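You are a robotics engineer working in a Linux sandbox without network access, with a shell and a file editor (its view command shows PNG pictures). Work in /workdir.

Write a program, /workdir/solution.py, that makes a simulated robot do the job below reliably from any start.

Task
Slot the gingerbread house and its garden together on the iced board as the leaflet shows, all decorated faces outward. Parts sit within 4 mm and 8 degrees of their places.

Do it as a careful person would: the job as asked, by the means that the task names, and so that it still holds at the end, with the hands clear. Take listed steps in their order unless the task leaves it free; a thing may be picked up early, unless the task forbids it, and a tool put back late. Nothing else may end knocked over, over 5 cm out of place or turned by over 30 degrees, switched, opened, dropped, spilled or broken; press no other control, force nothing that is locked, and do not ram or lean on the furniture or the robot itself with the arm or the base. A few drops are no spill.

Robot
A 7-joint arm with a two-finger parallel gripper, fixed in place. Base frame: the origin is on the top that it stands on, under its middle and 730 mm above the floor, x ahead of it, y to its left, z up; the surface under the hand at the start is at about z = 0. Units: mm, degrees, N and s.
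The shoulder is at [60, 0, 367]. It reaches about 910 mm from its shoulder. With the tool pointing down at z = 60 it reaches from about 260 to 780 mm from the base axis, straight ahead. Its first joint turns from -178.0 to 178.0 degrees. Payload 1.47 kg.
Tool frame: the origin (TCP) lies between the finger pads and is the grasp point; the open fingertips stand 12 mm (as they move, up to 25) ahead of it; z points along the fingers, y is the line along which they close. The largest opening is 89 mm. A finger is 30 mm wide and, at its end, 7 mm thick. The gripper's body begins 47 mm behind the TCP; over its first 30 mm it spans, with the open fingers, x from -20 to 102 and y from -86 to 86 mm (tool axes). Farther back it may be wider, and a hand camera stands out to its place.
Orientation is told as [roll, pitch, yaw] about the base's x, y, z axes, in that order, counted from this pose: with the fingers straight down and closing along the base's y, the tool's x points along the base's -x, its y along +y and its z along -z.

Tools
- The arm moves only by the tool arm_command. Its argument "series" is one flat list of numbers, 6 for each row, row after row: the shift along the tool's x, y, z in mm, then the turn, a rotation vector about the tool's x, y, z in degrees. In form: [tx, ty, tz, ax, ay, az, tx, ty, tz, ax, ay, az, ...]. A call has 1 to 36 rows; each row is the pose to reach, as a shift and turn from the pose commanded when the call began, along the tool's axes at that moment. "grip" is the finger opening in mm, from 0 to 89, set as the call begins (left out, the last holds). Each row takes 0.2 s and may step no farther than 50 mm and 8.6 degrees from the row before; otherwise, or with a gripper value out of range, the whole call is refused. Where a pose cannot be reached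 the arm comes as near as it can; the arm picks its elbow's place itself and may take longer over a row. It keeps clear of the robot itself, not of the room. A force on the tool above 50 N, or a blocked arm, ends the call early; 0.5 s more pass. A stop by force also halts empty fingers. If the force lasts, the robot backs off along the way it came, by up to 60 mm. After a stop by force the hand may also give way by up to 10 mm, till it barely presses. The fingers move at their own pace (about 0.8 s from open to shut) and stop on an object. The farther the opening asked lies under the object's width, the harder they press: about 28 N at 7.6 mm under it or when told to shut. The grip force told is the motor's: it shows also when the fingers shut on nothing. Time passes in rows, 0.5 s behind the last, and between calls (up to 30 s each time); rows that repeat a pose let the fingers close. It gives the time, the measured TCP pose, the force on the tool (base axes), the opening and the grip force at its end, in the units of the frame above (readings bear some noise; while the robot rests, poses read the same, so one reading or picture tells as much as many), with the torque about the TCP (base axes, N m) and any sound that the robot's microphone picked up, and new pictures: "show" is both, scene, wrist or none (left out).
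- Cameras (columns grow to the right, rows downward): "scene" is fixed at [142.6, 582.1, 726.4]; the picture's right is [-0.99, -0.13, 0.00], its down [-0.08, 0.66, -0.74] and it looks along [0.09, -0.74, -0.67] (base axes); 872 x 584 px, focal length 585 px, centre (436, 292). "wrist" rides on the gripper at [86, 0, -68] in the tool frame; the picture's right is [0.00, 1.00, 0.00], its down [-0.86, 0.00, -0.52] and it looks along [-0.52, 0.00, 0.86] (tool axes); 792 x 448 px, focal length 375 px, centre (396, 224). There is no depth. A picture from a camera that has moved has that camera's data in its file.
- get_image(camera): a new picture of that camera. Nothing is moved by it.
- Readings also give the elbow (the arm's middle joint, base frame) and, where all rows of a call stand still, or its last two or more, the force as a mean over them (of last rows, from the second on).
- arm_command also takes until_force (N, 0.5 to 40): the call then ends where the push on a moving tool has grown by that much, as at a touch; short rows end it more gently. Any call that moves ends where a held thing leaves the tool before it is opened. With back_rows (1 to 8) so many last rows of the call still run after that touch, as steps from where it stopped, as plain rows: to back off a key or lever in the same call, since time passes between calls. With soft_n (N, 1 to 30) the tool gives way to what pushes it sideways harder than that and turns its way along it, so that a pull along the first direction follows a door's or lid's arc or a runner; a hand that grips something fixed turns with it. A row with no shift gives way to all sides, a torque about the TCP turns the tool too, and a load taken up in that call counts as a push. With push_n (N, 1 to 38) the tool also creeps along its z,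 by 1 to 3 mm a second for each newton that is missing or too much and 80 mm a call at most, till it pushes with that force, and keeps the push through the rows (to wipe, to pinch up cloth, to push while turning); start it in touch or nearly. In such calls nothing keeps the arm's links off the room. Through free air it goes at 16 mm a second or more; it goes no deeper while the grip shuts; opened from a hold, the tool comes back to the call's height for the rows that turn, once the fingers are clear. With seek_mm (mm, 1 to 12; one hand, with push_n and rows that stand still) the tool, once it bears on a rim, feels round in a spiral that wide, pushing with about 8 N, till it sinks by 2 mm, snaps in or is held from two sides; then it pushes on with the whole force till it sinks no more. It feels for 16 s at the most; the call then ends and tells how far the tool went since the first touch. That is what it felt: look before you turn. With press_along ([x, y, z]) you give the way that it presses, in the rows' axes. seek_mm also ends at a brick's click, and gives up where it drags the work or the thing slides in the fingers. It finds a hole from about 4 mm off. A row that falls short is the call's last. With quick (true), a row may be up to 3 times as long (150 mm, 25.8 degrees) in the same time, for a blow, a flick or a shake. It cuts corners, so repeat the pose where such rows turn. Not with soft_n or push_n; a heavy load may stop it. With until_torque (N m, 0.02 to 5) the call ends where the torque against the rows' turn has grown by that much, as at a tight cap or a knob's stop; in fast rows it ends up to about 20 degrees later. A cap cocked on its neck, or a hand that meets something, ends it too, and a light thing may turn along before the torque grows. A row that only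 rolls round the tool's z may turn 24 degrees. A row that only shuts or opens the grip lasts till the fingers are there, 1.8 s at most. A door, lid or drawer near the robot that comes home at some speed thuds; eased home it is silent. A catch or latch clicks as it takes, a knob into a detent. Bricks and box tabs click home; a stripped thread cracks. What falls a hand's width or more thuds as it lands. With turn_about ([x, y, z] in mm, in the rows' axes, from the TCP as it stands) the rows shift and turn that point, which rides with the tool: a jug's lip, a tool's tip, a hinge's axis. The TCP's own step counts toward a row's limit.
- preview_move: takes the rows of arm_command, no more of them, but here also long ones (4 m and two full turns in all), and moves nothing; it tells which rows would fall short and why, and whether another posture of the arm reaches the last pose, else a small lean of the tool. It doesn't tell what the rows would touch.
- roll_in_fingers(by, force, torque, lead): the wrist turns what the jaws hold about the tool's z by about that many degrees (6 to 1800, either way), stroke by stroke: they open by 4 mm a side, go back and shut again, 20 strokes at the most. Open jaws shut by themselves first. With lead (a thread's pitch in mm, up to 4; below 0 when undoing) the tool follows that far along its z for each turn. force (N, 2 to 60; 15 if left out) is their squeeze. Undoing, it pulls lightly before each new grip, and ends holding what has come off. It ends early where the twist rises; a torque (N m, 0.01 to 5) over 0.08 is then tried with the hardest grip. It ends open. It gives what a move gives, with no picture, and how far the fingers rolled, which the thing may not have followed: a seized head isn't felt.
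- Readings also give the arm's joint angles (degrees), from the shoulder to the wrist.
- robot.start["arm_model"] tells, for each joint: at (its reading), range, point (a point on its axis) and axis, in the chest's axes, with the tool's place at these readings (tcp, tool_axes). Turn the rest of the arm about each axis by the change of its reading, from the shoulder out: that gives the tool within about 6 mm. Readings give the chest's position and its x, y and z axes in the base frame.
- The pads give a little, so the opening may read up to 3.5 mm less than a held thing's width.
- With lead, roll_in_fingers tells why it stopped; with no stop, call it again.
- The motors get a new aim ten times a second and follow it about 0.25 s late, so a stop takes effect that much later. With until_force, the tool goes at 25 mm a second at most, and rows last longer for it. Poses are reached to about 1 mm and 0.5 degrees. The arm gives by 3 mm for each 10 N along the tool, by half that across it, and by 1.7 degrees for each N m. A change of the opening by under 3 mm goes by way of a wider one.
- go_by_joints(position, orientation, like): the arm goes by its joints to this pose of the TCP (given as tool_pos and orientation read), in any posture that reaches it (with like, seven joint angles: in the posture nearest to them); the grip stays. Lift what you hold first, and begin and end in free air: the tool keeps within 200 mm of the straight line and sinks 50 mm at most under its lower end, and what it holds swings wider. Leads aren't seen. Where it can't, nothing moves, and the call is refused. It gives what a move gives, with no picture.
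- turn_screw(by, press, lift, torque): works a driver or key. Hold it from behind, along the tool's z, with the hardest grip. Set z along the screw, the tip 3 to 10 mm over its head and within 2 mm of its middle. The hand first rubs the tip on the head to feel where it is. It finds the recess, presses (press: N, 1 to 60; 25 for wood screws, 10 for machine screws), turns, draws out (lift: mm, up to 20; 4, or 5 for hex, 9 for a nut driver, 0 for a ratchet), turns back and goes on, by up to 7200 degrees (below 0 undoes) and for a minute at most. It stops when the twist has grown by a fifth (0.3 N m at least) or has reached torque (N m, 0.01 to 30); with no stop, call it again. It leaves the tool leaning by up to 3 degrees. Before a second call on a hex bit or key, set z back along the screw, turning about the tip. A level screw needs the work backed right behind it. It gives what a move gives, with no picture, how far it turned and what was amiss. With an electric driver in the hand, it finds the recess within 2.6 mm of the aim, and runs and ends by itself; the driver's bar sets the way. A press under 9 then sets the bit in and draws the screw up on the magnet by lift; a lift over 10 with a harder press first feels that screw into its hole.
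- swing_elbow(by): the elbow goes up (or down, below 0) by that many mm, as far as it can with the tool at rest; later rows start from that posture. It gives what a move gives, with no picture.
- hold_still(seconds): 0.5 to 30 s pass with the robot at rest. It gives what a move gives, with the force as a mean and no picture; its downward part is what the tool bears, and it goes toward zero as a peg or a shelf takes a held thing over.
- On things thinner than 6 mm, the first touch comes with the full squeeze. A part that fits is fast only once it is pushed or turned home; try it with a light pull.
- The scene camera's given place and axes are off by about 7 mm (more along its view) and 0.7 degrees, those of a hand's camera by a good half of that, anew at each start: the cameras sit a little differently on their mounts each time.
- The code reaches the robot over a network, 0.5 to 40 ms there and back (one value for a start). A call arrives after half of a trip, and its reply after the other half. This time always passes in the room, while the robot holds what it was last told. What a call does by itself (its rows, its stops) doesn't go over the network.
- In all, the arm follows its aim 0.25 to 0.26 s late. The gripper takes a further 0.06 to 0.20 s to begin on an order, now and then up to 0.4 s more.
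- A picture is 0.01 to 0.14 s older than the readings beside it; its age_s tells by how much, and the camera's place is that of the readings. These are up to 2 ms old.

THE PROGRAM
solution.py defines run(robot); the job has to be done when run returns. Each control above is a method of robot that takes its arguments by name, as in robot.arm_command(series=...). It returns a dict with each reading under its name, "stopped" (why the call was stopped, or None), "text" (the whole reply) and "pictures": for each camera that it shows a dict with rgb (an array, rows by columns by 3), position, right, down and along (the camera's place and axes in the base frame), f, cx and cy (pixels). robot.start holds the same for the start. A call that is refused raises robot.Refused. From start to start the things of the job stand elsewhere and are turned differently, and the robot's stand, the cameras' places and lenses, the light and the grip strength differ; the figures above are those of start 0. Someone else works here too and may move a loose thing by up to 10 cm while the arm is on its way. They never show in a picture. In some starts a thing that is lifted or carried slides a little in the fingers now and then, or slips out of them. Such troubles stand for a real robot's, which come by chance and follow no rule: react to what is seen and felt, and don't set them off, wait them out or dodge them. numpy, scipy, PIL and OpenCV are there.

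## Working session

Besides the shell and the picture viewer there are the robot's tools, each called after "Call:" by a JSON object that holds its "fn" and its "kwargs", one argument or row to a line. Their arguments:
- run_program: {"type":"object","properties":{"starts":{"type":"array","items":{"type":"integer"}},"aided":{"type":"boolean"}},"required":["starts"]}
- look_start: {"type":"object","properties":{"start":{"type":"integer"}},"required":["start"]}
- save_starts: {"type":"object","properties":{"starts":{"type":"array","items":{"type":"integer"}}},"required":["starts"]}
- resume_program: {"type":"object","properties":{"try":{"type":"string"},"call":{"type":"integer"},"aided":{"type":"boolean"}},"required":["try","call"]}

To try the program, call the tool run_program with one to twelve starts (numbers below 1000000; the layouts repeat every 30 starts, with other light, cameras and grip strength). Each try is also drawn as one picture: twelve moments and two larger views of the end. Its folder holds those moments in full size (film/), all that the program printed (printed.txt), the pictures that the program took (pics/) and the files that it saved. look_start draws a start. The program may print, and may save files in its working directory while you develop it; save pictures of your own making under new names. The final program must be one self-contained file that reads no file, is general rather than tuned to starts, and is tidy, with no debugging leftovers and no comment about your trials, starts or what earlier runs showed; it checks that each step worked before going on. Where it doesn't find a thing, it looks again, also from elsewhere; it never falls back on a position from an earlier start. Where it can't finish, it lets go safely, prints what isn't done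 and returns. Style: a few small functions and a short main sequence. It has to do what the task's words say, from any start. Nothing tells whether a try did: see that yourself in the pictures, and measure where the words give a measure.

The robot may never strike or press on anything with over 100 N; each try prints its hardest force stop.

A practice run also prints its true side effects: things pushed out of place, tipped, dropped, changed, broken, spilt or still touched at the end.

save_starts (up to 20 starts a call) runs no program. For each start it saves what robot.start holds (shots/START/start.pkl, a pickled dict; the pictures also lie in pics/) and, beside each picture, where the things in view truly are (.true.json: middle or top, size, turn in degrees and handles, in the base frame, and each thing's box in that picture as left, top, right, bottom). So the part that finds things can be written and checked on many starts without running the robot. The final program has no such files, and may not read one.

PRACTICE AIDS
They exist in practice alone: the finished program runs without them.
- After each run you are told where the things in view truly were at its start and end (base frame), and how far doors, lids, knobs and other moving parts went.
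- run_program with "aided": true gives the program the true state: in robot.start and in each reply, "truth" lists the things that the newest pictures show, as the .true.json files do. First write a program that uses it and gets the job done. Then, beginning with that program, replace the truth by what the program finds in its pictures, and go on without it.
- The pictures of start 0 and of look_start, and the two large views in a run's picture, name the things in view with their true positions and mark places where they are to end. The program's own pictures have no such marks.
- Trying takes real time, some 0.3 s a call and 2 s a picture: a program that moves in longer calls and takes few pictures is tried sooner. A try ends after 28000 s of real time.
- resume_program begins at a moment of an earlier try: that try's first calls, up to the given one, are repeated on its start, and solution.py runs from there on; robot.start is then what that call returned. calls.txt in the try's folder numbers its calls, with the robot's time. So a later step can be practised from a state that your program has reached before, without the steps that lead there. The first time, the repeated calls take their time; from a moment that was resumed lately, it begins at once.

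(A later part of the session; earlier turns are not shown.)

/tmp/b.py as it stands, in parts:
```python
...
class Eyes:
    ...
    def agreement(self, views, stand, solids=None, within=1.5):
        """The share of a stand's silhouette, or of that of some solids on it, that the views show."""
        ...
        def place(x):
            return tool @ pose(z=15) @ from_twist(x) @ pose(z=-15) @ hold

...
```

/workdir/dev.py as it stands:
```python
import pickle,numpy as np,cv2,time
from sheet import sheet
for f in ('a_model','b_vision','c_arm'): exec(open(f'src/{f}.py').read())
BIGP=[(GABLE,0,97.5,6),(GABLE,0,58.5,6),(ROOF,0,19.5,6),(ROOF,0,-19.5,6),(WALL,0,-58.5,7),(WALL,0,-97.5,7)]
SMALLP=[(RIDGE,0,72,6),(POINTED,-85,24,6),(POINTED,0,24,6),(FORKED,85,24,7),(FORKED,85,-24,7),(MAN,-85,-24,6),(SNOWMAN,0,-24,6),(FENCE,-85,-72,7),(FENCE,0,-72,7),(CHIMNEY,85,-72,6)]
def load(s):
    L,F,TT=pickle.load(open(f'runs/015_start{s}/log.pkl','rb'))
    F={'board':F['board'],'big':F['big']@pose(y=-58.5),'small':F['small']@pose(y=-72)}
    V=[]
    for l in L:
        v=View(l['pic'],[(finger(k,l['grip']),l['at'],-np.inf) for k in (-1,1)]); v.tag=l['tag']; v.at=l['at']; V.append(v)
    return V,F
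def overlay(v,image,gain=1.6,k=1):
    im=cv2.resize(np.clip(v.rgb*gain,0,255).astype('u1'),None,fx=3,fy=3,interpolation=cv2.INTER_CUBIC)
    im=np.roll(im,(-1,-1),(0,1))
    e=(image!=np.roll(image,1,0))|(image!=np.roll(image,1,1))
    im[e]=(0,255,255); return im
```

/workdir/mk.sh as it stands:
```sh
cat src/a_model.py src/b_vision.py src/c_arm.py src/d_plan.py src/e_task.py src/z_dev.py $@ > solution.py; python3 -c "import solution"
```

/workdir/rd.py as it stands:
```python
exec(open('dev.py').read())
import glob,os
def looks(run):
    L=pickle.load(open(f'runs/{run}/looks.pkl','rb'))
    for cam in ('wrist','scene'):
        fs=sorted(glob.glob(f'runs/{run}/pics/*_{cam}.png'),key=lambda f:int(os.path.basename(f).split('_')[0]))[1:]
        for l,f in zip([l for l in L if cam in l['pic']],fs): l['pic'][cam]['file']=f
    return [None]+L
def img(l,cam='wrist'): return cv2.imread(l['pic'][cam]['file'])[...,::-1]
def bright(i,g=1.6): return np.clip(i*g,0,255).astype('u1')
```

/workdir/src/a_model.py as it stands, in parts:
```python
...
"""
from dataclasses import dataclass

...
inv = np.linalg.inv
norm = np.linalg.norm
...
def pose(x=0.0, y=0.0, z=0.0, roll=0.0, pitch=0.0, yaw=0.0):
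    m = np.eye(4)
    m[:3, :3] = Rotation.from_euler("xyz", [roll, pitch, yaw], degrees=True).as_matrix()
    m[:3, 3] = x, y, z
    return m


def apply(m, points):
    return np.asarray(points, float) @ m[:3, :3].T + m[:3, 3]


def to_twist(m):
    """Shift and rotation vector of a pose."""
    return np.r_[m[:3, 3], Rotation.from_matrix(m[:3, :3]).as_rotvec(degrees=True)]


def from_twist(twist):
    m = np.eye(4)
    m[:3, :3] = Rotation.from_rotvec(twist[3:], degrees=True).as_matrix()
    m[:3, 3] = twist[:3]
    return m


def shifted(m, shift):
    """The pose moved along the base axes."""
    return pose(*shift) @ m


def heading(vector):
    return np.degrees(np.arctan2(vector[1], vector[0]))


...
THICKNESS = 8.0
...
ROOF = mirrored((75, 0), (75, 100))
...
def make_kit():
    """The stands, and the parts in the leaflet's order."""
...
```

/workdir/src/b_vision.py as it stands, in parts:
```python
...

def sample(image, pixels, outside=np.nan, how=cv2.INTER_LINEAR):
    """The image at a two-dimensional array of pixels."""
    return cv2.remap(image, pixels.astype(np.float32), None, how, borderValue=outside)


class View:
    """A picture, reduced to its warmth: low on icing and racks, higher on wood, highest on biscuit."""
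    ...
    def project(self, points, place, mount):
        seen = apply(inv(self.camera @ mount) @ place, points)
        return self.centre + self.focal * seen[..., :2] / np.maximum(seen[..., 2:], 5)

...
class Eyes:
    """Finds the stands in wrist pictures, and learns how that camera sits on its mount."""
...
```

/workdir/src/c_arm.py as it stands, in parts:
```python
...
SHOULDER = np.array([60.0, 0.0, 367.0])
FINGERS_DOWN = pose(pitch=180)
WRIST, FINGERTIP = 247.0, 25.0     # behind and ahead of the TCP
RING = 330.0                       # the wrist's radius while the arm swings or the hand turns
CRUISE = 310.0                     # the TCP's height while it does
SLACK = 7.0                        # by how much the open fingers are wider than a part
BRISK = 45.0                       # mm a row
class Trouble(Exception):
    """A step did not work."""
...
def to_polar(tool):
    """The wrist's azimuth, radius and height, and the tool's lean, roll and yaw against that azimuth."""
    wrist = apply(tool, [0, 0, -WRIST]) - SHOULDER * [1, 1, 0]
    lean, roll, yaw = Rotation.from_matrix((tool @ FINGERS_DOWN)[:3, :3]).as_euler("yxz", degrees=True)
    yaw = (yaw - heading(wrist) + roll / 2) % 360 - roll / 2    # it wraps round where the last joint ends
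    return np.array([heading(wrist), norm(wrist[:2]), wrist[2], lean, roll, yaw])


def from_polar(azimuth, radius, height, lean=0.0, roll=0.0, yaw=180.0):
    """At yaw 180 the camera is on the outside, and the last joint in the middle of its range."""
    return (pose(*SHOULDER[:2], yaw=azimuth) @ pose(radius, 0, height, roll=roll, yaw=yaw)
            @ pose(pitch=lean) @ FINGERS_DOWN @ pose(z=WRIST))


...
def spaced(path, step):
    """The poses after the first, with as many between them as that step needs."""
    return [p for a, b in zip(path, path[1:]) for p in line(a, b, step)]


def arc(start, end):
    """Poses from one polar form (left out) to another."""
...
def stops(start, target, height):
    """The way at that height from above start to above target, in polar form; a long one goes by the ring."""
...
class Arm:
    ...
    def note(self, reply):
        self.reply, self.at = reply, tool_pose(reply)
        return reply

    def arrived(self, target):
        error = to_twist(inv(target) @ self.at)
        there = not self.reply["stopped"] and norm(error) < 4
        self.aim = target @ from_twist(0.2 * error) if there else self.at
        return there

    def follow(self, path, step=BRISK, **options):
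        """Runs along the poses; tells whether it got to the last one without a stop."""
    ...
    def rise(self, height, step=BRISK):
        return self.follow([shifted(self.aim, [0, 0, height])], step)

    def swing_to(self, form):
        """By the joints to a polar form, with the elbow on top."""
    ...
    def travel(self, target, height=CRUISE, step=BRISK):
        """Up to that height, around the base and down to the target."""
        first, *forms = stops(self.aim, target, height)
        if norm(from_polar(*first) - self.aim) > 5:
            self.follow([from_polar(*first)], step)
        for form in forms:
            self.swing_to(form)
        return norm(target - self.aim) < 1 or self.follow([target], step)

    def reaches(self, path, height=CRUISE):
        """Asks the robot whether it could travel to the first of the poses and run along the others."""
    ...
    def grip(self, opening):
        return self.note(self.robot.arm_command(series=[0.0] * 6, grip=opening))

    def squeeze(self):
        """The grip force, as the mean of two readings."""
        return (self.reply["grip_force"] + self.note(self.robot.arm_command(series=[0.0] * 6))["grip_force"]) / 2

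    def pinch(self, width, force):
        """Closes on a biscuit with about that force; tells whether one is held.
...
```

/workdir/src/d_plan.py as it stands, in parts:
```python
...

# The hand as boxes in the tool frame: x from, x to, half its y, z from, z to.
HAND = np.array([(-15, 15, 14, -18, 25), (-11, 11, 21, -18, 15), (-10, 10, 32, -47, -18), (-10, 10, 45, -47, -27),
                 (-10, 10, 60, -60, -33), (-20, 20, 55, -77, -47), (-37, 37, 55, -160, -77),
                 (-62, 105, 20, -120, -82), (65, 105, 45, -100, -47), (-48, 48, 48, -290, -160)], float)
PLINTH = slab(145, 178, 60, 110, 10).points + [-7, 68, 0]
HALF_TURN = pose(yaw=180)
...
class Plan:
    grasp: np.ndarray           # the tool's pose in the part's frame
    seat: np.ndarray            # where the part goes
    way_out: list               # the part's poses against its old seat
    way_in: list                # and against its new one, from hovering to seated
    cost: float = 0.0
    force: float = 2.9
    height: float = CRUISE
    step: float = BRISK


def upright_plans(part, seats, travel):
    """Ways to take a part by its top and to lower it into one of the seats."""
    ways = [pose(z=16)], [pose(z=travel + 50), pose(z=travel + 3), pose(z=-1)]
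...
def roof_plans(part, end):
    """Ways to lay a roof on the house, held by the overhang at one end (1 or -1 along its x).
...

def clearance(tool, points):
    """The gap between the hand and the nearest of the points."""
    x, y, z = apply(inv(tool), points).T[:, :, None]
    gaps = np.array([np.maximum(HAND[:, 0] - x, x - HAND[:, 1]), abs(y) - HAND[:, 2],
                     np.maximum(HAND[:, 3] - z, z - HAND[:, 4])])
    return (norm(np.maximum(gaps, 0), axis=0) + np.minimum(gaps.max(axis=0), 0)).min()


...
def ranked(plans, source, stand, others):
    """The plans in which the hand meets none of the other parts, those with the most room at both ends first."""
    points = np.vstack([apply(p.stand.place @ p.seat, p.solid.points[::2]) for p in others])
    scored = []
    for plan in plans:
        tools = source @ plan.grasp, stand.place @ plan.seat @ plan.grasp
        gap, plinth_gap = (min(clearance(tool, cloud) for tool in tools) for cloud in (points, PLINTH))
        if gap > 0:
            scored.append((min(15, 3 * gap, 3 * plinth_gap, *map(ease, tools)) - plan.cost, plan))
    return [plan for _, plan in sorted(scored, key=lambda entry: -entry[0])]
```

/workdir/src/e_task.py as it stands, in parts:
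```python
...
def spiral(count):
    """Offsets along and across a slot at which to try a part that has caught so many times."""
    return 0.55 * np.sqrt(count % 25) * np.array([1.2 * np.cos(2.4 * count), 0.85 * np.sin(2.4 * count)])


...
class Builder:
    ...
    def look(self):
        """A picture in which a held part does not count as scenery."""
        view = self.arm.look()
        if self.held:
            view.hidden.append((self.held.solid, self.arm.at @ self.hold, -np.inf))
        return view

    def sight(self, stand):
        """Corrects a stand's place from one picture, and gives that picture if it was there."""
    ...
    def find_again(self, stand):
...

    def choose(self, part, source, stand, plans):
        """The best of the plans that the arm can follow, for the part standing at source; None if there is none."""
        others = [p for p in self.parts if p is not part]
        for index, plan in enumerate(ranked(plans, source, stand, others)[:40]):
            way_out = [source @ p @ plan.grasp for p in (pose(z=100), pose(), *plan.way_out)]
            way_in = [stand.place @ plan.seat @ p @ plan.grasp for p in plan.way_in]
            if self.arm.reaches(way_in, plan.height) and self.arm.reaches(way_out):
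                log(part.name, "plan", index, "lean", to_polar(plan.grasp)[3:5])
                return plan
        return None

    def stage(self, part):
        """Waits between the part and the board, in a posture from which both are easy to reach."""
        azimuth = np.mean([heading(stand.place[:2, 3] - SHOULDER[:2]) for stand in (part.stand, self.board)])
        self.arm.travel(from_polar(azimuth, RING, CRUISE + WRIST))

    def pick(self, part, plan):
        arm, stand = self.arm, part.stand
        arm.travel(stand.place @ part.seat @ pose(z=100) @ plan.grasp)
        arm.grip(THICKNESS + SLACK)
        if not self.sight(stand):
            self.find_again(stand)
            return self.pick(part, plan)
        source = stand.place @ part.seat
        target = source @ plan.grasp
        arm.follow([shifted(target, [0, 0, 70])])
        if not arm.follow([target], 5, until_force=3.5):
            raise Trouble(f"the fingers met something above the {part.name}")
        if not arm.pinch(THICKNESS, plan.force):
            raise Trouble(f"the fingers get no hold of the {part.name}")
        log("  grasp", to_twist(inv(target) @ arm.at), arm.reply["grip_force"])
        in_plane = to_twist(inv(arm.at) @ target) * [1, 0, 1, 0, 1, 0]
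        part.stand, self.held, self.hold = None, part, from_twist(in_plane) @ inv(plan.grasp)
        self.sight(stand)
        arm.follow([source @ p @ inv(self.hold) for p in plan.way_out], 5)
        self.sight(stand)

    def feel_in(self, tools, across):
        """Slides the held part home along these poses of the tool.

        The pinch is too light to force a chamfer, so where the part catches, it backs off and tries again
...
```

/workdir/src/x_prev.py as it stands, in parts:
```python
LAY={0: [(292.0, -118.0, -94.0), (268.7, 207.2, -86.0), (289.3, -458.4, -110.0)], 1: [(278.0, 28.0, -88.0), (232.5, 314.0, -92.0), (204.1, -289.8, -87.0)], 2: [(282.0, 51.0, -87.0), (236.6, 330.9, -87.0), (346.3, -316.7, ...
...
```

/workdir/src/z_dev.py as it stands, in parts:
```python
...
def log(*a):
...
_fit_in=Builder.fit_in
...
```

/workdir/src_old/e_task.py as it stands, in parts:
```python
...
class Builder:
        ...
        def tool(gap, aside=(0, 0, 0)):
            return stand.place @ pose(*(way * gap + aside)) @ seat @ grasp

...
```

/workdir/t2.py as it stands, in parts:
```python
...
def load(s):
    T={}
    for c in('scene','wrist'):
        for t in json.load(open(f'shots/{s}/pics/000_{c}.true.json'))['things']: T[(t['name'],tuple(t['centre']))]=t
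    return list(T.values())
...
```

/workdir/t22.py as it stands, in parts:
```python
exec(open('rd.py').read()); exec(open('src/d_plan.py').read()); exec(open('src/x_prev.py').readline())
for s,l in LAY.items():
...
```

```bash
cd /workdir; cat > t23.py <<'E'
exec(open('rd.py').read()); exec(open('src/x_prev.py').readline())
for s,l in LAY.items():
    try: L,F,TT=pickle.load(open(f'runs/015_start{s}/log.pkl','rb'))
    except Exception as e: print(s,e); continue
    T={}
    for t in (TT.values() if isinstance(TT,dict) else TT):
        for u in (t if isinstance(t,list) else [t]): T[u['name']]=u
    b=pose(l[0][0],l[0][1],yaw=l[0][2]); o=''
    for n,t in T.items():
        if any(k in n for k in ('biscuit','gable','iced board','gingerbread man')): continue
        c=np.array(t['centre']); o+=' %s b%s yaw %.0f %s;'%(n[-12:],np.round(apply(inv(b),c))[:2],t['yaw']-l[0][2],'' if 'leaf' in n else np.round(t['size']))
    print(s,o)
E
python3 t23.py | cut -c1-250
```

```text
0 [Errno 2] No such file or directory: 'runs/015_start0/log.pkl'
1 [Errno 2] No such file or directory: 'runs/015_start1/log.pkl'
2 [Errno 2] No such file or directory: 'runs/015_start2/log.pkl'
3 [Errno 2] No such file or directory: 'runs/015_start3/log.pkl'
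4 [Errno 2] No such file or directory: 'runs/015_start4/log.pkl'
5 [Errno 2] No such file or directory: 'runs/015_start5/log.pkl'
6 [Errno 2] No such file or directory: 'runs/015_start6/log.pkl'
7 
8 [Errno 2] No such file or directory: 'runs/015_start8/log.pkl'
9 [Errno 2] No such file or directory: 'runs/015_start9/log.pkl'
10 [Errno 2] No such file or directory: 'runs/015_start10/log.pkl'
11 [Errno 2] No such file or directory: 'runs/015_start11/log.pkl'
12 [Errno 2] No such file or directory: 'runs/015_start12/log.pkl'
13 [Errno 2] No such file or directory: 'runs/015_start13/log.pkl'
14 
15 [Errno 2] No such file or directory: 'runs/015_start15/log.pkl'
16  ouse leaflet b[108. 264.] yaw -1 ;
17 
18 [Errno 2] No such file or directory: 'runs/015_start18/log.pkl'
19 [Errno 2] No such file or directory: 'runs/015_start19/log.pkl'
20 [Errno 2] No such file or directory: 'runs/015_start20/log.pkl'
21 
22 [Errno 2] No such file or directory: 'runs/015_start22/log.pkl'
23 [Errno 2] No such file or directory: 'runs/015_start23/log.pkl'
24 [Errno 2] No such file or directory: 'runs/015_start24/log.pkl'
25 [Errno 2] No such file or directory: 'runs/015_start25/log.pkl'
26 
27 [Errno 2] No such file or directory: 'runs/015_start27/log.pkl'
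28 [Errno 2] No such file or directory: 'runs/015_start28/log.pkl'
29 [Errno 2] No such file or directory: 'runs/015_start29/log.pkl'
```

```bash
cd /workdir; cp -r src src_028; python3 - <<'E'
import re
def sub(f,a,b):
    s=open(f).read(); assert a in s,(f,a); open(f,'w').write(s.replace(a,b))
open('src/b_vision.py','a').write('''
    def droop(self, view, tool, hold):
        """By how much a held roof has turned about the pinch, going by where its top edge ends in the view."""
        angles = np.arange(25, -25, -0.1)
        corner = [(75 * np.sign(inv(hold)[0, 3]), y, 100) for y in (-2, -1, 0, 1, 2)]
        pixels = view.project([apply(drooped(hold, angle), corner) for angle in angles], tool, self.mount)
        colours = np.log(sample(view.rgb, pixels, [np.nan] * 3) + 20).mean(axis=1)
        steps = np.nan_to_num(norm(colours[10:] - colours[:-10], axis=1))
        first = np.argmax(steps > 0.2)
        return angles[first + steps[first:first + 15].argmax() + 5] if steps.max() > 0.2 else 0.0
''')
sub('src/b_vision.py','''def sample(image''','''def drooped(hold, angle):
    """A part's pose in the tool frame after it has turned about the pinch."""
    return pose(z=15, pitch=-angle) @ pose(z=-15) @ hold


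def sample(image''')
sub('src/c_arm.py','norm(error) < 4','norm(error) < 8')
sub('src/c_arm.py','''        first, *forms = stops(self.aim, target, height)
        if norm(from_polar(*first) - self.aim) > 5:
            self.follow([from_polar(*first)], step)
        for form in forms:
            self.swing_to(form)
''','''        first, *forms, last = stops(self.aim, target, height)
        if norm(from_polar(*first) - self.aim) > 5:
            self.follow([from_polar(*first)], step)
        for form in forms:
            self.swing_to(form)
        if step < BRISK:
            self.follow(arc(to_polar(self.aim), last), step)
        else:
            self.swing_to(last)
''')
sub('src/d_plan.py','step=22','step=13')
E
cat > t21.py <<'E'
exec(open('rd.py').read()); exec(open('src/d_plan.py').read())
for run in ['029_start%d'%s for s in (0,9,19,17,16,26)]:
    L=looks(run); stands,parts=make_kit(); e=Eyes(stands,parts); out=[]; ref=None
    for i,l in enumerate(L):
        if not l or l['load'] is None: continue
        part=parts[5]; e.mount=l['mount']; hold=l['load']
        v=View(dict(l['pic']['wrist'],rgb=img(l)))
        d=e.droop(v,l['at'],hold)
        at=l['at']@hold; c=apply(at,[0,0,50]); t=min(l['truth'],key=lambda t:norm(t['centre']-c)); dz=((t['centre']-c)@at[:3,:3])[2]
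        out.append('%.1f'%(d+dz/1.24))
    print(run,' '.join(out))
E
python3 t21.py
```

```text
029_start0 -0.5 0.4 -0.2 0.4 -0.1 0.8 0.6 0.4 0.3 0.3 0.3 0.4 0.3 0.3 0.5 0.3 0.4 0.5 0.5 -0.6 0.4 0.6 0.6 0.4 -0.2 0.3
029_start9 -1.7 -1.4 -0.5 -1.4 -0.2 -0.6 -0.8 -0.9 -1.0 -0.9 -1.0 -1.2 -1.1 -1.1 -0.1 -1.3 -1.3 -1.3 -1.3 -0.7 -1.5 -0.5 -0.6 -0.7 -0.2 -1.3
029_start19 -0.0 1.4 0.9 1.0 1.7 2.0 1.7 2.1 2.1 2.0 2.0 1.6 1.6 1.7 0.3 1.9 1.3 1.2 1.2 2.1 2.1 1.6 1.6 1.6 2.0 2.1
029_start17 -0.4 -0.5 -0.6 -0.4 0.1 -0.5 -0.7 -1.0 -0.4 -0.4 -0.4 -0.7 -0.5 -0.5 -0.2 0.2 -0.6 -0.6 -0.6 -0.6 -0.4 -0.3 -0.2 -0.2 -0.6 -1.1
029_start16 -1.5 -0.2 0.2 -0.1 0.9 1.0 1.2 0.4 0.4 0.4 0.4 1.4 1.3 1.4 2.0 1.4 -2.8 1.3 1.2 1.1 1.2 1.4 1.6 1.6 0.6 1.3
029_start26 0.2 0.7 0.6 1.1 0.4 1.5 1.6 0.6 0.5 0.6 0.5 0.9 0.9 0.9 0.4 1.0 1.2 1.2 1.1 1.6 0.6 1.1 1.2 1.2 1.5 1.0
```

```bash
cd /workdir; python3 - <<'E'
def sub(f,a,b):
    s=open(f).read(); assert a in s,(f,a); open(f,'w').write(s.replace(a,b))
f='src/d_plan.py'
sub(f,'''    step: float = BRISK

''','''    step: float = BRISK
    opening: float = THICKNESS + SLACK
    hooked: bool = False

''')
sub(f,"height=365, step=13)","height=365, step=13, hooked=True)")
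sub(f,'''def clearance(tool, points):''','''def nudge_plans(stand, x, y, distance):
    """Ways to slide a stand back by that distance at a slot, by the corner of one fingertip in it.

    The hand is rolled so that the other finger stays above the stand, which turns about a point off its other end.
    """
    pivot = -180 * np.sign(x)
    motion = pose(pivot, yaw=np.degrees(distance / (x - pivot))) @ pose(-pivot)
    for side in (0, 180):
        for lean in (-35, -25, 25, 35):
            corner = pose(x + 7 * np.sign(lean), y - 0.7, stand.top - 8, roll=-10) @ pose(pitch=lean)
            yield Plan(corner @ pose(-15 * np.sign(lean), -28.5, 21, yaw=side) @ FINGERS_DOWN, motion,
                       [], [pose(z=60), pose()], cost=0.1 * abs(lean), opening=50)


def crowding(part, place):
    """By how much a part at that place is too near the arm's plinth for the hand."""
    x, y, z = apply(place, [0, 0, part.height - part.depth])
    return 230 - 0.8 * min(z, 62) - x if -135 < y < 272 else 0.0


def clearance(tool, opening, points):''')
sub(f,"abs(y) - HAND[:, 2],","abs(y) - HAND[:, 2] - opening / 2,")
sub(f,'''# The hand as boxes in the tool frame: x from, x to, half its y, z from, z to.
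HAND = np.array([(-15, 15, 14, -18, 25), (-11, 11, 21, -18, 15), (-10, 10, 32, -47, -18), (-10, 10, 45, -47, -27),
                 (-10, 10, 60, -60, -33), (-20, 20, 55, -77, -47), (-37, 37, 55, -160, -77),
                 (-62, 105, 20, -120, -82), (65, 105, 45, -100, -47), (-48, 48, 48, -290, -160)], float)''',
'''# The shut hand as boxes in the tool frame: x from, x to, half its y, z from, z to.
HAND = np.array([(-15, 15, 7, -18, 25), (-11, 11, 14, -18, 15), (-10, 10, 25, -47, -18), (-10, 10, 38, -47, -27),
                 (-10, 10, 53, -60, -33), (-20, 20, 48, -77, -47), (-37, 37, 48, -160, -77),
                 (-62, 105, 13, -120, -82), (65, 105, 38, -100, -47), (-48, 48, 41, -290, -160)], float)''')
sub(f,"min(clearance(tool, cloud) for","min(clearance(tool, plan.opening, cloud) for")
s=open('src/e_task.py').read()
head=s[:s.index('    def choose(')]
open('src/e_task.py','w').write(head+'''    def choose(self, part, source, stand, plans):
        """The best of the plans that the arm can follow from source; None if there is none."""
        others = [p for p in self.parts if p is not part]
        for index, plan in enumerate(ranked(plans, source, stand, others)[:40]):
            way_out = [source @ p @ plan.grasp for p in (pose(z=100), pose(), *plan.way_out)]
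            way_in = [stand.place @ plan.seat @ p @ plan.grasp for p in plan.way_in]
            if self.arm.reaches(way_in, plan.height) and self.arm.reaches(way_out):
                log(part.name, "plan", index, "lean", to_polar(plan.grasp)[3:5])
                return plan
        return None

    def stage(self, stand):
        """Waits between that stand and the board, in a posture from which both are easy to reach."""
        azimuth = np.mean([heading(s.place[:2, 3] - SHOULDER[:2]) for s in (stand, self.board)])
        self.arm.travel(from_polar(azimuth, RING, CRUISE + WRIST))

    def approach(self, stand, seat, plan):
        """Hovers over something on a stand, and gives its pose as seen from there."""
        self.arm.travel(stand.place @ seat @ pose(z=100) @ plan.grasp)
        self.arm.grip(plan.opening)
        view = self.sight(stand)
        if not view:
            self.find_again(stand)
            raise Trouble(f"the {stand.name} has been moved")
        return view

    def pick(self, part, plan):
        arm, stand = self.arm, part.stand
        view = self.approach(stand, part.seat, plan)
        source = stand.place @ part.seat
        log("  there", part, source, self.eyes.agreement([view], stand, [(part.solid, source, stand.top)], 2.5))
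        target = source @ plan.grasp
        arm.follow([shifted(target, [0, 0, 70])])
        if not arm.follow([target], 5, until_force=3.5):
            raise Trouble(f"the fingers met something above the {part.name}")
        if norm(arm.at - target) > 1.8:
            arm.follow([target])
        if not arm.pinch(THICKNESS, plan.force):
            raise Trouble(f"the fingers get no hold of the {part.name}")
        log("  grasp", to_twist(inv(target) @ arm.at), arm.reply["grip_force"])
        in_plane = to_twist(inv(arm.at) @ target) * [1, 0, 1, 0, 1, 0]
        self.held, self.hold = part, from_twist(in_plane) @ inv(plan.grasp)
        self.way_back = stand, replace(plan, seat=part.seat, hooked=False,
                                       way_in=[pose(z=50) @ plan.way_out[-1], *plan.way_out[::-1], pose()])
        part.stand = None
        self.sight(stand)
        arm.follow([source @ p @ inv(self.hold) for p in plan.way_out], 5)
        self.sight(stand)

    def feel_in(self, tools, across):
        """Slides the held part home along these poses of the tool, or comes back to the first.

        The pinch is too light to force a chamfer, so where the part catches, it backs off and tries again
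        a little to one side, along the two axes given.
        """
        arm, tools = self.arm, tools[:1] + spaced(tools, 0.7)
        first = deepest = caught = 0
        centre = offset = np.zeros(3)
        while caught < 25:
            offset = centre + across @ spiral(caught)
            path = [shifted(tool, offset) for tool in tools]
            arm.follow([path[first]], 5, until_force=3)
            arm.follow(path[first + 1:], until_force=2)
            reached = np.argmin([norm(tool[:3, 3] - arm.at[:3, 3]) for tool in path])
            log("  feel", offset @ across, reached, len(path))
            if reached >= len(path) - 5:
                return True
            if reached > deepest + 5:
                deepest, centre, caught = reached, offset, 0
            first, caught = max(reached - 5, 0), caught + 1
            arm.follow([path[first]])
        arm.follow(path[first::-1])
        return False

    def hook(self, tools):
        """Gets a roof's far hole over its tab, or comes back. A roof on top of the tab prises at the fingers."""
        arm = self.arm
        arm.follow(tools[:1], 5, until_force=3)
        free = arm.squeeze(3)
        caught = arm.follow(tools[1:], 1.2, until_force=3) and arm.squeeze(3) < free + 1.1
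        self.look(); log("  hook", self.held, arm.at @ self.hold, caught, free, arm.reply["grip_force"])
        if not caught:
            arm.follow(tools[1::-1], 3)
        return caught

    def try_seat(self, stand, plan, along):
        """One go at seating the held part, begun with a look from above."""
        arm = self.arm

        def tools():
            return [stand.place @ plan.seat @ pose(along) @ p @ inv(self.hold) for p in plan.way_in]

        if norm(arm.at - tools()[0]) < 120:
            arm.follow(tools()[:1], 10)
        else:
            arm.travel(tools()[0], plan.height, plan.step)
        view = self.sight(stand)
        if arm.squeeze() < 1:
            part, self.held = self.held, None
            part.stand = self.way_back[0]
            raise Trouble(f"the {part.name} slipped out of the fingers")
        if not view:
            self.find_again(stand)
            return False
        axes = (stand.place @ plan.seat)[:3]
        if not plan.hooked:
            return self.feel_in(tools()[1:], axes[:, :2])
        # Aimed a little high, the far corner meets the ridge, which guides it down to its place.
        self.hold = drooped(self.hold, self.eyes.droop(view, arm.at, self.hold) + 3)
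        log("  droop", self.held, arm.at @ self.hold, to_twist(self.hold @ plan.grasp)[4])
        if not self.hook(tools()[1:4]):
            return False
        return self.feel_in(tools()[-2:], axes[:, [2, 0]]) or arm.follow(tools()[3:0:-1], 3) and False

    def insert(self, stand, plan):
        arm, part = self.arm, self.held
        if not any(self.try_seat(stand, plan, along) for along in ((0, 1.6, -1.6) * 3 if plan.hooked else (0,) * 4)):
            raise Trouble(f"the {part.name} does not go in")
        self.sight(stand)
        arm.grip(THICKNESS + SLACK - 2)
        part.stand, part.seat, self.held = stand, plan.seat, None
        if plan.hooked:
            arm.follow([arm.aim @ pose(z=-60)], 5, until_force=4)
        arm.rise(40, 10)
        arm.rise(60)
        view = self.sight(stand)
        if view:
            log("  placed", part, stand.place @ plan.seat, self.eyes.agreement([view], stand, [(part.solid, stand.place @ plan.seat, stand.top)], 2.5))

    def plan_for(self, part, source):
        if part.outline is ROOF:
            plans = roof_plans(part, 1 if (inv(part.stand.place) @ source)[0, 0] > 0 else -1)
        else:
            plans = upright_plans(part, [part.goal] + [part.goal @ HALF_TURN] * part.two_faced, part.travel)
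        return self.choose(part, source, self.board, plans)

    def restand(self, roof):
        """Puts a roof into the slot of its rack, and the way round, from which the arm can lay it on."""
        rack = roof.stand
        for seat in (pose(0, y, 6, yaw=yaw) for y in (19.5, roof.seat[1, 3]) for yaw in (180, 0)):
            detour = (self.plan_for(roof, rack.place @ seat)
                      and self.choose(roof, rack.place @ roof.seat, rack, upright_plans(roof, [seat], 12)))
            if detour:
                self.pick(roof, detour)
                self.insert(rack, detour)
                self.stage(rack)
                return self.plan_for(roof, rack.place @ seat)
        return None

    def fit_in(self, part):
        self.stage(part.stand)
        plan = self.plan_for(part, part.stand.place @ part.seat) or part.outline is ROOF and self.restand(part)
        if not plan:
            raise Trouble(f"the arm does not reach the {part.name} and its place")
        self.pick(part, plan)
        self.insert(self.board, plan)

    def make_room(self, stand, slot, seats):
        """Slides a stand back, by its slots at (x, y) and (-x, y), till the hand has room at these parts' seats."""
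        arm = self.arm
        for _ in range(5):
            lack, x = max((crowding(part, stand.place @ seat), seat[0, 3]) for part, seat in seats)
            log("room", stand.name, lack, x)
            if lack <= 0:
                return
            self.stage(stand)
            distance = (lack + 6) * (slot[0] + 180) / (abs(x) + 180)
            plan = self.choose(stand, stand.place, stand, nudge_plans(stand, np.copysign(slot[0], x), slot[1], distance))
            if not plan:
                break
            self.approach(stand, pose(), plan)
            above = [stand.place @ pose(0, 0.18 * z, z) @ plan.grasp for z in (13, 0)]
            if self.feel_in(above, stand.place[:3, :2]):
                grasp = inv(stand.place) @ arm.aim
                arm.follow([stand.place @ plan.seat @ grasp], 2, until_force=35)
                log("  pushed", arm.reply["contact_force"], arm.reply["grip_width"], arm.reply["grip_force"])
                before = stand.place
                stand.place = stand.place @ plan.seat
                arm.follow([stand.place @ pose(0, -2, 0) @ grasp, stand.place @ pose(0, 1, 15) @ grasp], 2)
            arm.rise(80)
            self.find_again(stand)
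        raise Trouble(f"the {stand.name} is too near the arm")

    def persist(self, step, *arguments):
        """Does a step; where it goes wrong, frees the hand and does it again."""
        for tries_left in (2, 1, 0):
            try:
                return step(*arguments)
            except Trouble as trouble:
                print(trouble)
                if self.held:
                    self.insert(*self.way_back)
                else:
                    self.arm.grip(max(THICKNESS + SLACK, self.arm.reply["grip_width"]))
                    self.arm.rise(80, 10)
                if not tries_left:
                    raise


def run(robot):
    builder = Builder(robot)
    house, trees, front = builder.parts[:8], builder.parts[8:12], builder.parts[12:]
    try:
        builder.survey()
        for part in house:
            builder.persist(builder.fit_in, part)
        builder.persist(builder.make_room, builder.board, (122, 30), [(part, part.goal) for part in front])
        for part in trees:
            builder.persist(builder.fit_in, part)
        builder.persist(builder.make_room, front[0].stand, (55, 72), [(part, part.seat) for part in front])
        for part in front:
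            builder.persist(builder.fit_in, part)
    except Trouble as trouble:
        print("Not finished:", trouble)
''')
sub('src/a_model.py','import dataclass','import dataclass, replace')
sub('src/e_task.py','''in the tool frame

    def survey''','''in the tool frame
        self.way_back = None                 # the stand and the plan by which to put it back

    def survey''')
sub('src/c_arm.py','''    def squeeze(self):
        """The grip force, as the mean of two readings."""
        return (self.reply["grip_force"] + self.note(self.robot.arm_command(series=[0.0] * 6))["grip_force"]) / 2
''','''    def squeeze(self, readings=2):
        """The grip force, as the mean of so many readings."""
        more = [self.robot.arm_command(series=[0.0] * 6) for _ in range(readings - 1)]
        return np.mean([reply["grip_force"] for reply in (self.reply, *more)])
''')
E
cat > src/x_prev2.py <<'E'
E
head -1 src/x_prev.py > src/x_prev2.py; cat >> src/x_prev2.py <<'E'

def _run(robot):
    b0=Builder(robot); arm=b0.arm
    arm.travel(from_polar(to_polar(arm.at)[0], RING, 647), 400); arm.grip(15)
    chunk=sorted(LAY,key=lambda s:min(norm(np.array(LAY[s][0][:2])-t['centre'][:2]) for t in robot.start['truth'] if t['name']=='iced board'))[0]%2
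    for s in [s for s in LAY if s%2==chunk]:
        b=Builder(robot); b.arm=arm; out=['%2d'%s]
        for st,p in zip(b.stands,LAY[s]): st.place=pose(p[0],p[1],yaw=p[2])
        def pick(part,plan): b.held=part; out.append('%s%d'%(part.name.split()[-1][0],to_polar(plan.grasp)[3]*(1 if plan.grasp[1,1]>0 else -1)))
        def insert(stand,plan): b.held.stand,b.held.seat=stand,plan.seat; b.held=None
        b.pick,b.insert=pick,insert
        last=[None]; stage=b.stage
        def st(stand):
            if stand is not last[0]: stage(stand)
            last[0]=stand
        b.stage=st
        def room(stand,slot,seats):
            c=stand.place[:2,3]
            for _ in range(5):
                lack, x = max((crowding(part, stand.place @ seat), seat[0, 3]) for part, seat in seats)
                if lack<=0: break
                distance = (lack + 6) * (slot[0] + 180) / (abs(x) + 180); b.stage(stand)
                plan = b.choose(stand, stand.place, stand, nudge_plans(stand, np.copysign(slot[0], x), slot[1], distance))
                if not plan: out.append('NONUDGE'); break
                out.append('[%+d %d%s]'%(np.copysign(distance,x),to_polar(plan.grasp)[3]*(1 if plan.grasp[1,1]>0 else -1),'+' if plan.grasp[1,1]>0 else '-')); stand.place=stand.place@plan.seat
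        for k,part in enumerate(b.parts):
            if k==8: room(b.board,(122,30),[(p,p.goal) for p in b.parts[12:]])
            if k==12: room(part.stand,(55,72),[(p,p.seat) for p in b.parts[12:]])
            try: _fit_in(b,part)
            except Trouble: out.append('XX'+part.name); part.stand,part.seat=b.board,part.goal
        print(' '.join(out))
E
sh mk.sh src/x_prev2.py
```

```text
(no output)
```

Call:
{"fn": "run_program", "kwargs": {
  "starts": [0,1],
  "aided": true
}}

```text
start 0: the program ran to its end; ended at 319 s after 844 calls; force stops 0; side effects: none; picture: runs/031_start0/film.png
truly, at the start (base frame, mm): iced board middle [292.0, -118.0, 10.0], turned -94.0 degrees; ridge biscuit middle [357.0, -483.0, 36.0], turned -110.0 degrees; door gable middle [327.0, 212.0, 63.0], turned -86.0 degrees; window gable middle [366.0, 214.0, 63.0], turned -86.0 degrees; chimney biscuit middle [192.0, -513.0, 36.0], turned -110.0 degrees; gingerbread man middle [296.0, -371.0, 44.0], turned -110.0 degrees; snowman biscuit middle [267.0, -450.0, 45.0], turned -110.0 degrees; wall biscuit middle [171.0, 201.0, 43.0], turned -86.0 degrees; roof biscuit middle [249.0, 206.0, 56.0], turned -86.0 degrees; forked tree biscuit middle [237.0, -530.0, 47.0], turned -110.0 degrees; pointed tree biscuit middle [341.0, -387.0, 51.0], turned -110.0 degrees; fence biscuit middle [251.0, -354.0, 30.0], turned -110.0 degrees; wall biscuit middle [210.0, 204.0, 43.0], turned -86.0 degrees; roof biscuit middle [288.0, 209.0, 56.0], turned -86.0 degrees; forked tree biscuit middle [282.0, -547.0, 47.0], turned -110.0 degrees; pointed tree biscuit middle [312.0, -467.0, 51.0], turned -110.0 degrees
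truly, at the end (base frame, mm): iced board middle [292.0, -118.0, 10.0], turned -94.0 degrees; ridge biscuit middle [357.0, -483.0, 36.0], turned -110.0 degrees; door gable middle [327.0, 212.0, 63.0], turned -86.0 degrees; window gable middle [366.0, 214.0, 63.0], turned -86.0 degrees; chimney biscuit middle [192.0, -513.0, 36.0], turned -110.0 degrees; gingerbread man middle [296.0, -371.0, 44.0], turned -110.0 degrees; snowman biscuit middle [267.0, -450.0, 45.0], turned -110.0 degrees; wall biscuit middle [171.0, 201.0, 43.0], turned -86.0 degrees; roof biscuit middle [249.0, 206.0, 56.0], turned -86.0 degrees; forked tree biscuit middle [237.0, -530.0, 47.0], turned -110.0 degrees; pointed tree biscuit middle [341.0, -387.0, 51.0], turned -110.0 degrees; fence biscuit middle [251.0, -354.0, 30.0], turned -110.0 degrees; wall biscuit middle [210.0, 204.0, 43.0], turned -86.0 degrees; roof biscuit middle [288.0, 209.0, 56.0], turned -86.0 degrees; forked tree biscuit middle [282.0, -547.0, 47.0], turned -110.0 degrees; pointed tree biscuit middle [312.0, -467.0, 51.0], turned -110.0 degrees
 0 w4 w0 g0 g0 r14 r32 r0 r-32 c0 t0 t0 t0 t0 f34 f0 m-44 s10
 2 w0 w0 g0 g-10 r15 r32 r0 r-32 c0 [-12 -25+] t0 t0 t0 t0 f-5 f-24 m-34 s39
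 4 w0 w0 g0 g0 r19 r32 r-10 r-32 c0 [+36 34+] t0 t0 t0 t0 f-14 f14 m-10 s5
 6 w0 w0 g0 g0 r19 r32 r-10 r-32 c0 [+33 34+] t0 t0 t0 t0 f-14 f9 m-10 s5
 8 w0 w0 g9 g9 r19 r32 r32 c0 [+21 34+] t0 t0 t0 t0 f34 f14 m-15 s10
10 w-19 w0 g0 g14 r15 r32 r0 r-32 c0 [-34 -25+] t0 t0 t0 t0 f-24 f-19 m-34 s20
12 w0 w0 g0 g0 r19 r32 r-10 r-32 c9 [+19 24+] t0 t0 t0 t0 f-19 f14 m-10 s4
14 w0 w0 g0 g0 r19 r32 r-10 r-32 c0 [+50 24+] t0 t0 t0 t0 f-24 f14 m-10 s4
16 w0 w10 g0 g-5 r15 r32 r-10 r-32 c0 t0 t0 t0 t0 f5 f20 m-10 s34
18 w0 w0 g0 g19 r15 r32 r0 r-32 c0 [-20 -25+] t0 t0 t0 t0 f-19 f-19 m-34 s20
20 w0 w0 g0 g0 r19 r32 r-10 r-32 c4 [+23 34+] [-11 -25+] t0 t0 t0 t0 f-5 f-19 m-10 s5
22 w0 w-5 g0 g0 r15 r32 r-10 r-32 c0 [-24 -25+] [+10 24+] t0 t0 t0 t0 f10 f24 XXgingerbread man s49
24 w0 w0 g4 g0 r19 r32 r32 c0 [+14 24+] t0 t0 t0 t0 f-14 f19 m-10 s10
26 w-24 w0 g0 g0 r-19 r32 r32 c-9 t-9 t-9 t0 t0 f-4 f0 m-9 s10
28 w0 w-10 g0 g0 r15 XXright roof XXleft roof c0 t0 t0 t0 t0 f-14 f-19 m-34 s20
cpu 55 clock 316.2 last:  316.2 c844 #0 snowman plan 0 lean [-20.00 0.00]

start 1: the program ran to its end; ended at 311 s after 880 calls; force stops 0; side effects: none; picture: runs/031_start1/film.png
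truly, at the start (base frame, mm): iced board middle [278.0, 28.0, 10.0], turned -88.0 degrees; ridge biscuit middle [276.0, -286.0, 36.0], turned -87.0 degrees; door gable middle [291.0, 312.0, 63.0], turned -92.0 degrees; chimney biscuit middle [137.0, -380.0, 36.0], turned -87.0 degrees; gingerbread man middle [175.0, -207.0, 44.0], turned -87.0 degrees; snowman biscuit middle [180.0, -292.0, 45.0], turned -87.0 degrees; wall biscuit middle [135.0, 317.0, 43.0], turned -92.0 degrees; roof biscuit middle [213.0, 314.0, 56.0], turned -92.0 degrees; forked tree biscuit middle [185.0, -377.0, 47.0], turned -87.0 degrees; pointed tree biscuit middle [223.0, -204.0, 51.0], turned -87.0 degrees; fence biscuit middle [127.0, -210.0, 30.0], turned -87.0 degrees; wall biscuit middle [174.0, 316.0, 43.0], turned -92.0 degrees; roof biscuit middle [252.0, 313.0, 56.0], turned -92.0 degrees; forked tree biscuit middle [233.0, -374.0, 47.0], turned -87.0 degrees; pointed tree biscuit middle [228.0, -289.0, 51.0], turned -87.0 degrees; fence biscuit middle [132.0, -295.0, 30.0], turned -87.0 degrees
truly, at the end (base frame, mm): iced board middle [278.0, 28.0, 10.0], turned -88.0 degrees; ridge biscuit middle [276.0, -286.0, 36.0], turned -87.0 degrees; door gable middle [291.0, 312.0, 63.0], turned -92.0 degrees; window gable middle [330.0, 310.0, 63.0], turned -92.0 degrees; chimney biscuit middle [137.0, -380.0, 36.0], turned -87.0 degrees; gingerbread man middle [175.0, -207.0, 44.0], turned -87.0 degrees; snowman biscuit middle [180.0, -292.0, 45.0], turned -87.0 degrees; wall biscuit middle [135.0, 317.0, 43.0], turned -92.0 degrees; roof biscuit middle [213.0, 314.0, 56.0], turned -92.0 degrees; forked tree biscuit middle [185.0, -377.0, 47.0], turned -87.0 degrees;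 pointed tree biscuit middle [223.0, -204.0, 51.0], turned -87.0 degrees; fence biscuit middle [127.0, -210.0, 30.0], turned -87.0 degrees; wall biscuit middle [174.0, 316.0, 43.0], turned -92.0 degrees; roof biscuit middle [252.0, 313.0, 56.0], turned -92.0 degrees; forked tree biscuit middle [233.0, -374.0, 47.0], turned -87.0 degrees; pointed tree biscuit middle [228.0, -289.0, 51.0], turned -87.0 degrees
 1 w0 w0 g0 g-19 r15 r32 r0 r-32 c0 [-14 -25+] t0 t0 t0 t0 f10 f-14 m-10 s35
 3 w0 w0 g0 g-10 r15 r32 r0 r-32 c0 [+24 25-] t0 t0 t0 t0 f5 f-24 m-15 s40
 5 w0 w0 g0 g-14 r15 r32 r0 r-32 c0 [+41 34+] t0 t0 t0 t0 f5 f-19 m-15 s40
 7 w0 w0 g0 g0 r19 r32 r0 r-32 c0 [+42 24+] t0 t0 t9 t0 [-42 24+] [-5 24+] f24 f19 m-34 s5
 9 w24 w14 g10 g4 r19 r32 r14 r32 c0 t0 t4 t0 t0 f0 f0 m-10 s10
11 w0 w10 g0 g29 r15 r32 r-5 r-32 c0 [-31 -25+] t0 t0 t0 t0 f5 f20 m-9 s40
13 w0 w0 g24 g19 r19 r0 r-32 r32 c4 t0 t0 t0 t0 [+37 -25+] f24 f19 m-20 s10
15 w0 w0 g0 g0 r19 r32 r0 r-32 c0 t0 t0 t0 t0 [-45 24+] f19 f39 m-10 s49
17 w0 w0 g4 g0 r19 r32 r32 c0 t0 t0 t0 t0 f14 f-4 m-10 s10
19 w0 w0 g0 g0 r19 r32 r-10 r-32 c4 t0 t0 t0 t0 [+10 -25+] f-34 f19 m-34 s10
21 w0 w0 g0 g0 r19 r32 r0 r-32 c0 [-33 -25+] t0 t0 t0 t0 f-39 f0 m-44 s10
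23 w0 w0 g0 g14 r15 r32 r0 r-32 c0 t0 t0 t0 t0 f-24 f-19 m-44 s20
25 w0 w0 g0 g24 r15 r32 r0 r-32 c0 [-37 -25+] [+9 24+] t0 t0 t0 t0 f10 f-19 m-15 s30
27 w0 w0 g0 g-19 r15 r32 r0 r-32 c0 [+16 25-] t0 t0 t0 t0 f-14 f-19 m-25 s30
29 w0 w0 g0 g0 r19 r32 r0 r-32 c0 t0 t0 t0 t0 [-22 24+] f19 f4 m-4 s10
cpu 57 clock 308.1 last:  308.1 c880 #0 snowman plan 0 lean [-10.00 0.00]
```

```bash
cd /workdir; sh mk.sh
```

```text
(no output)
```

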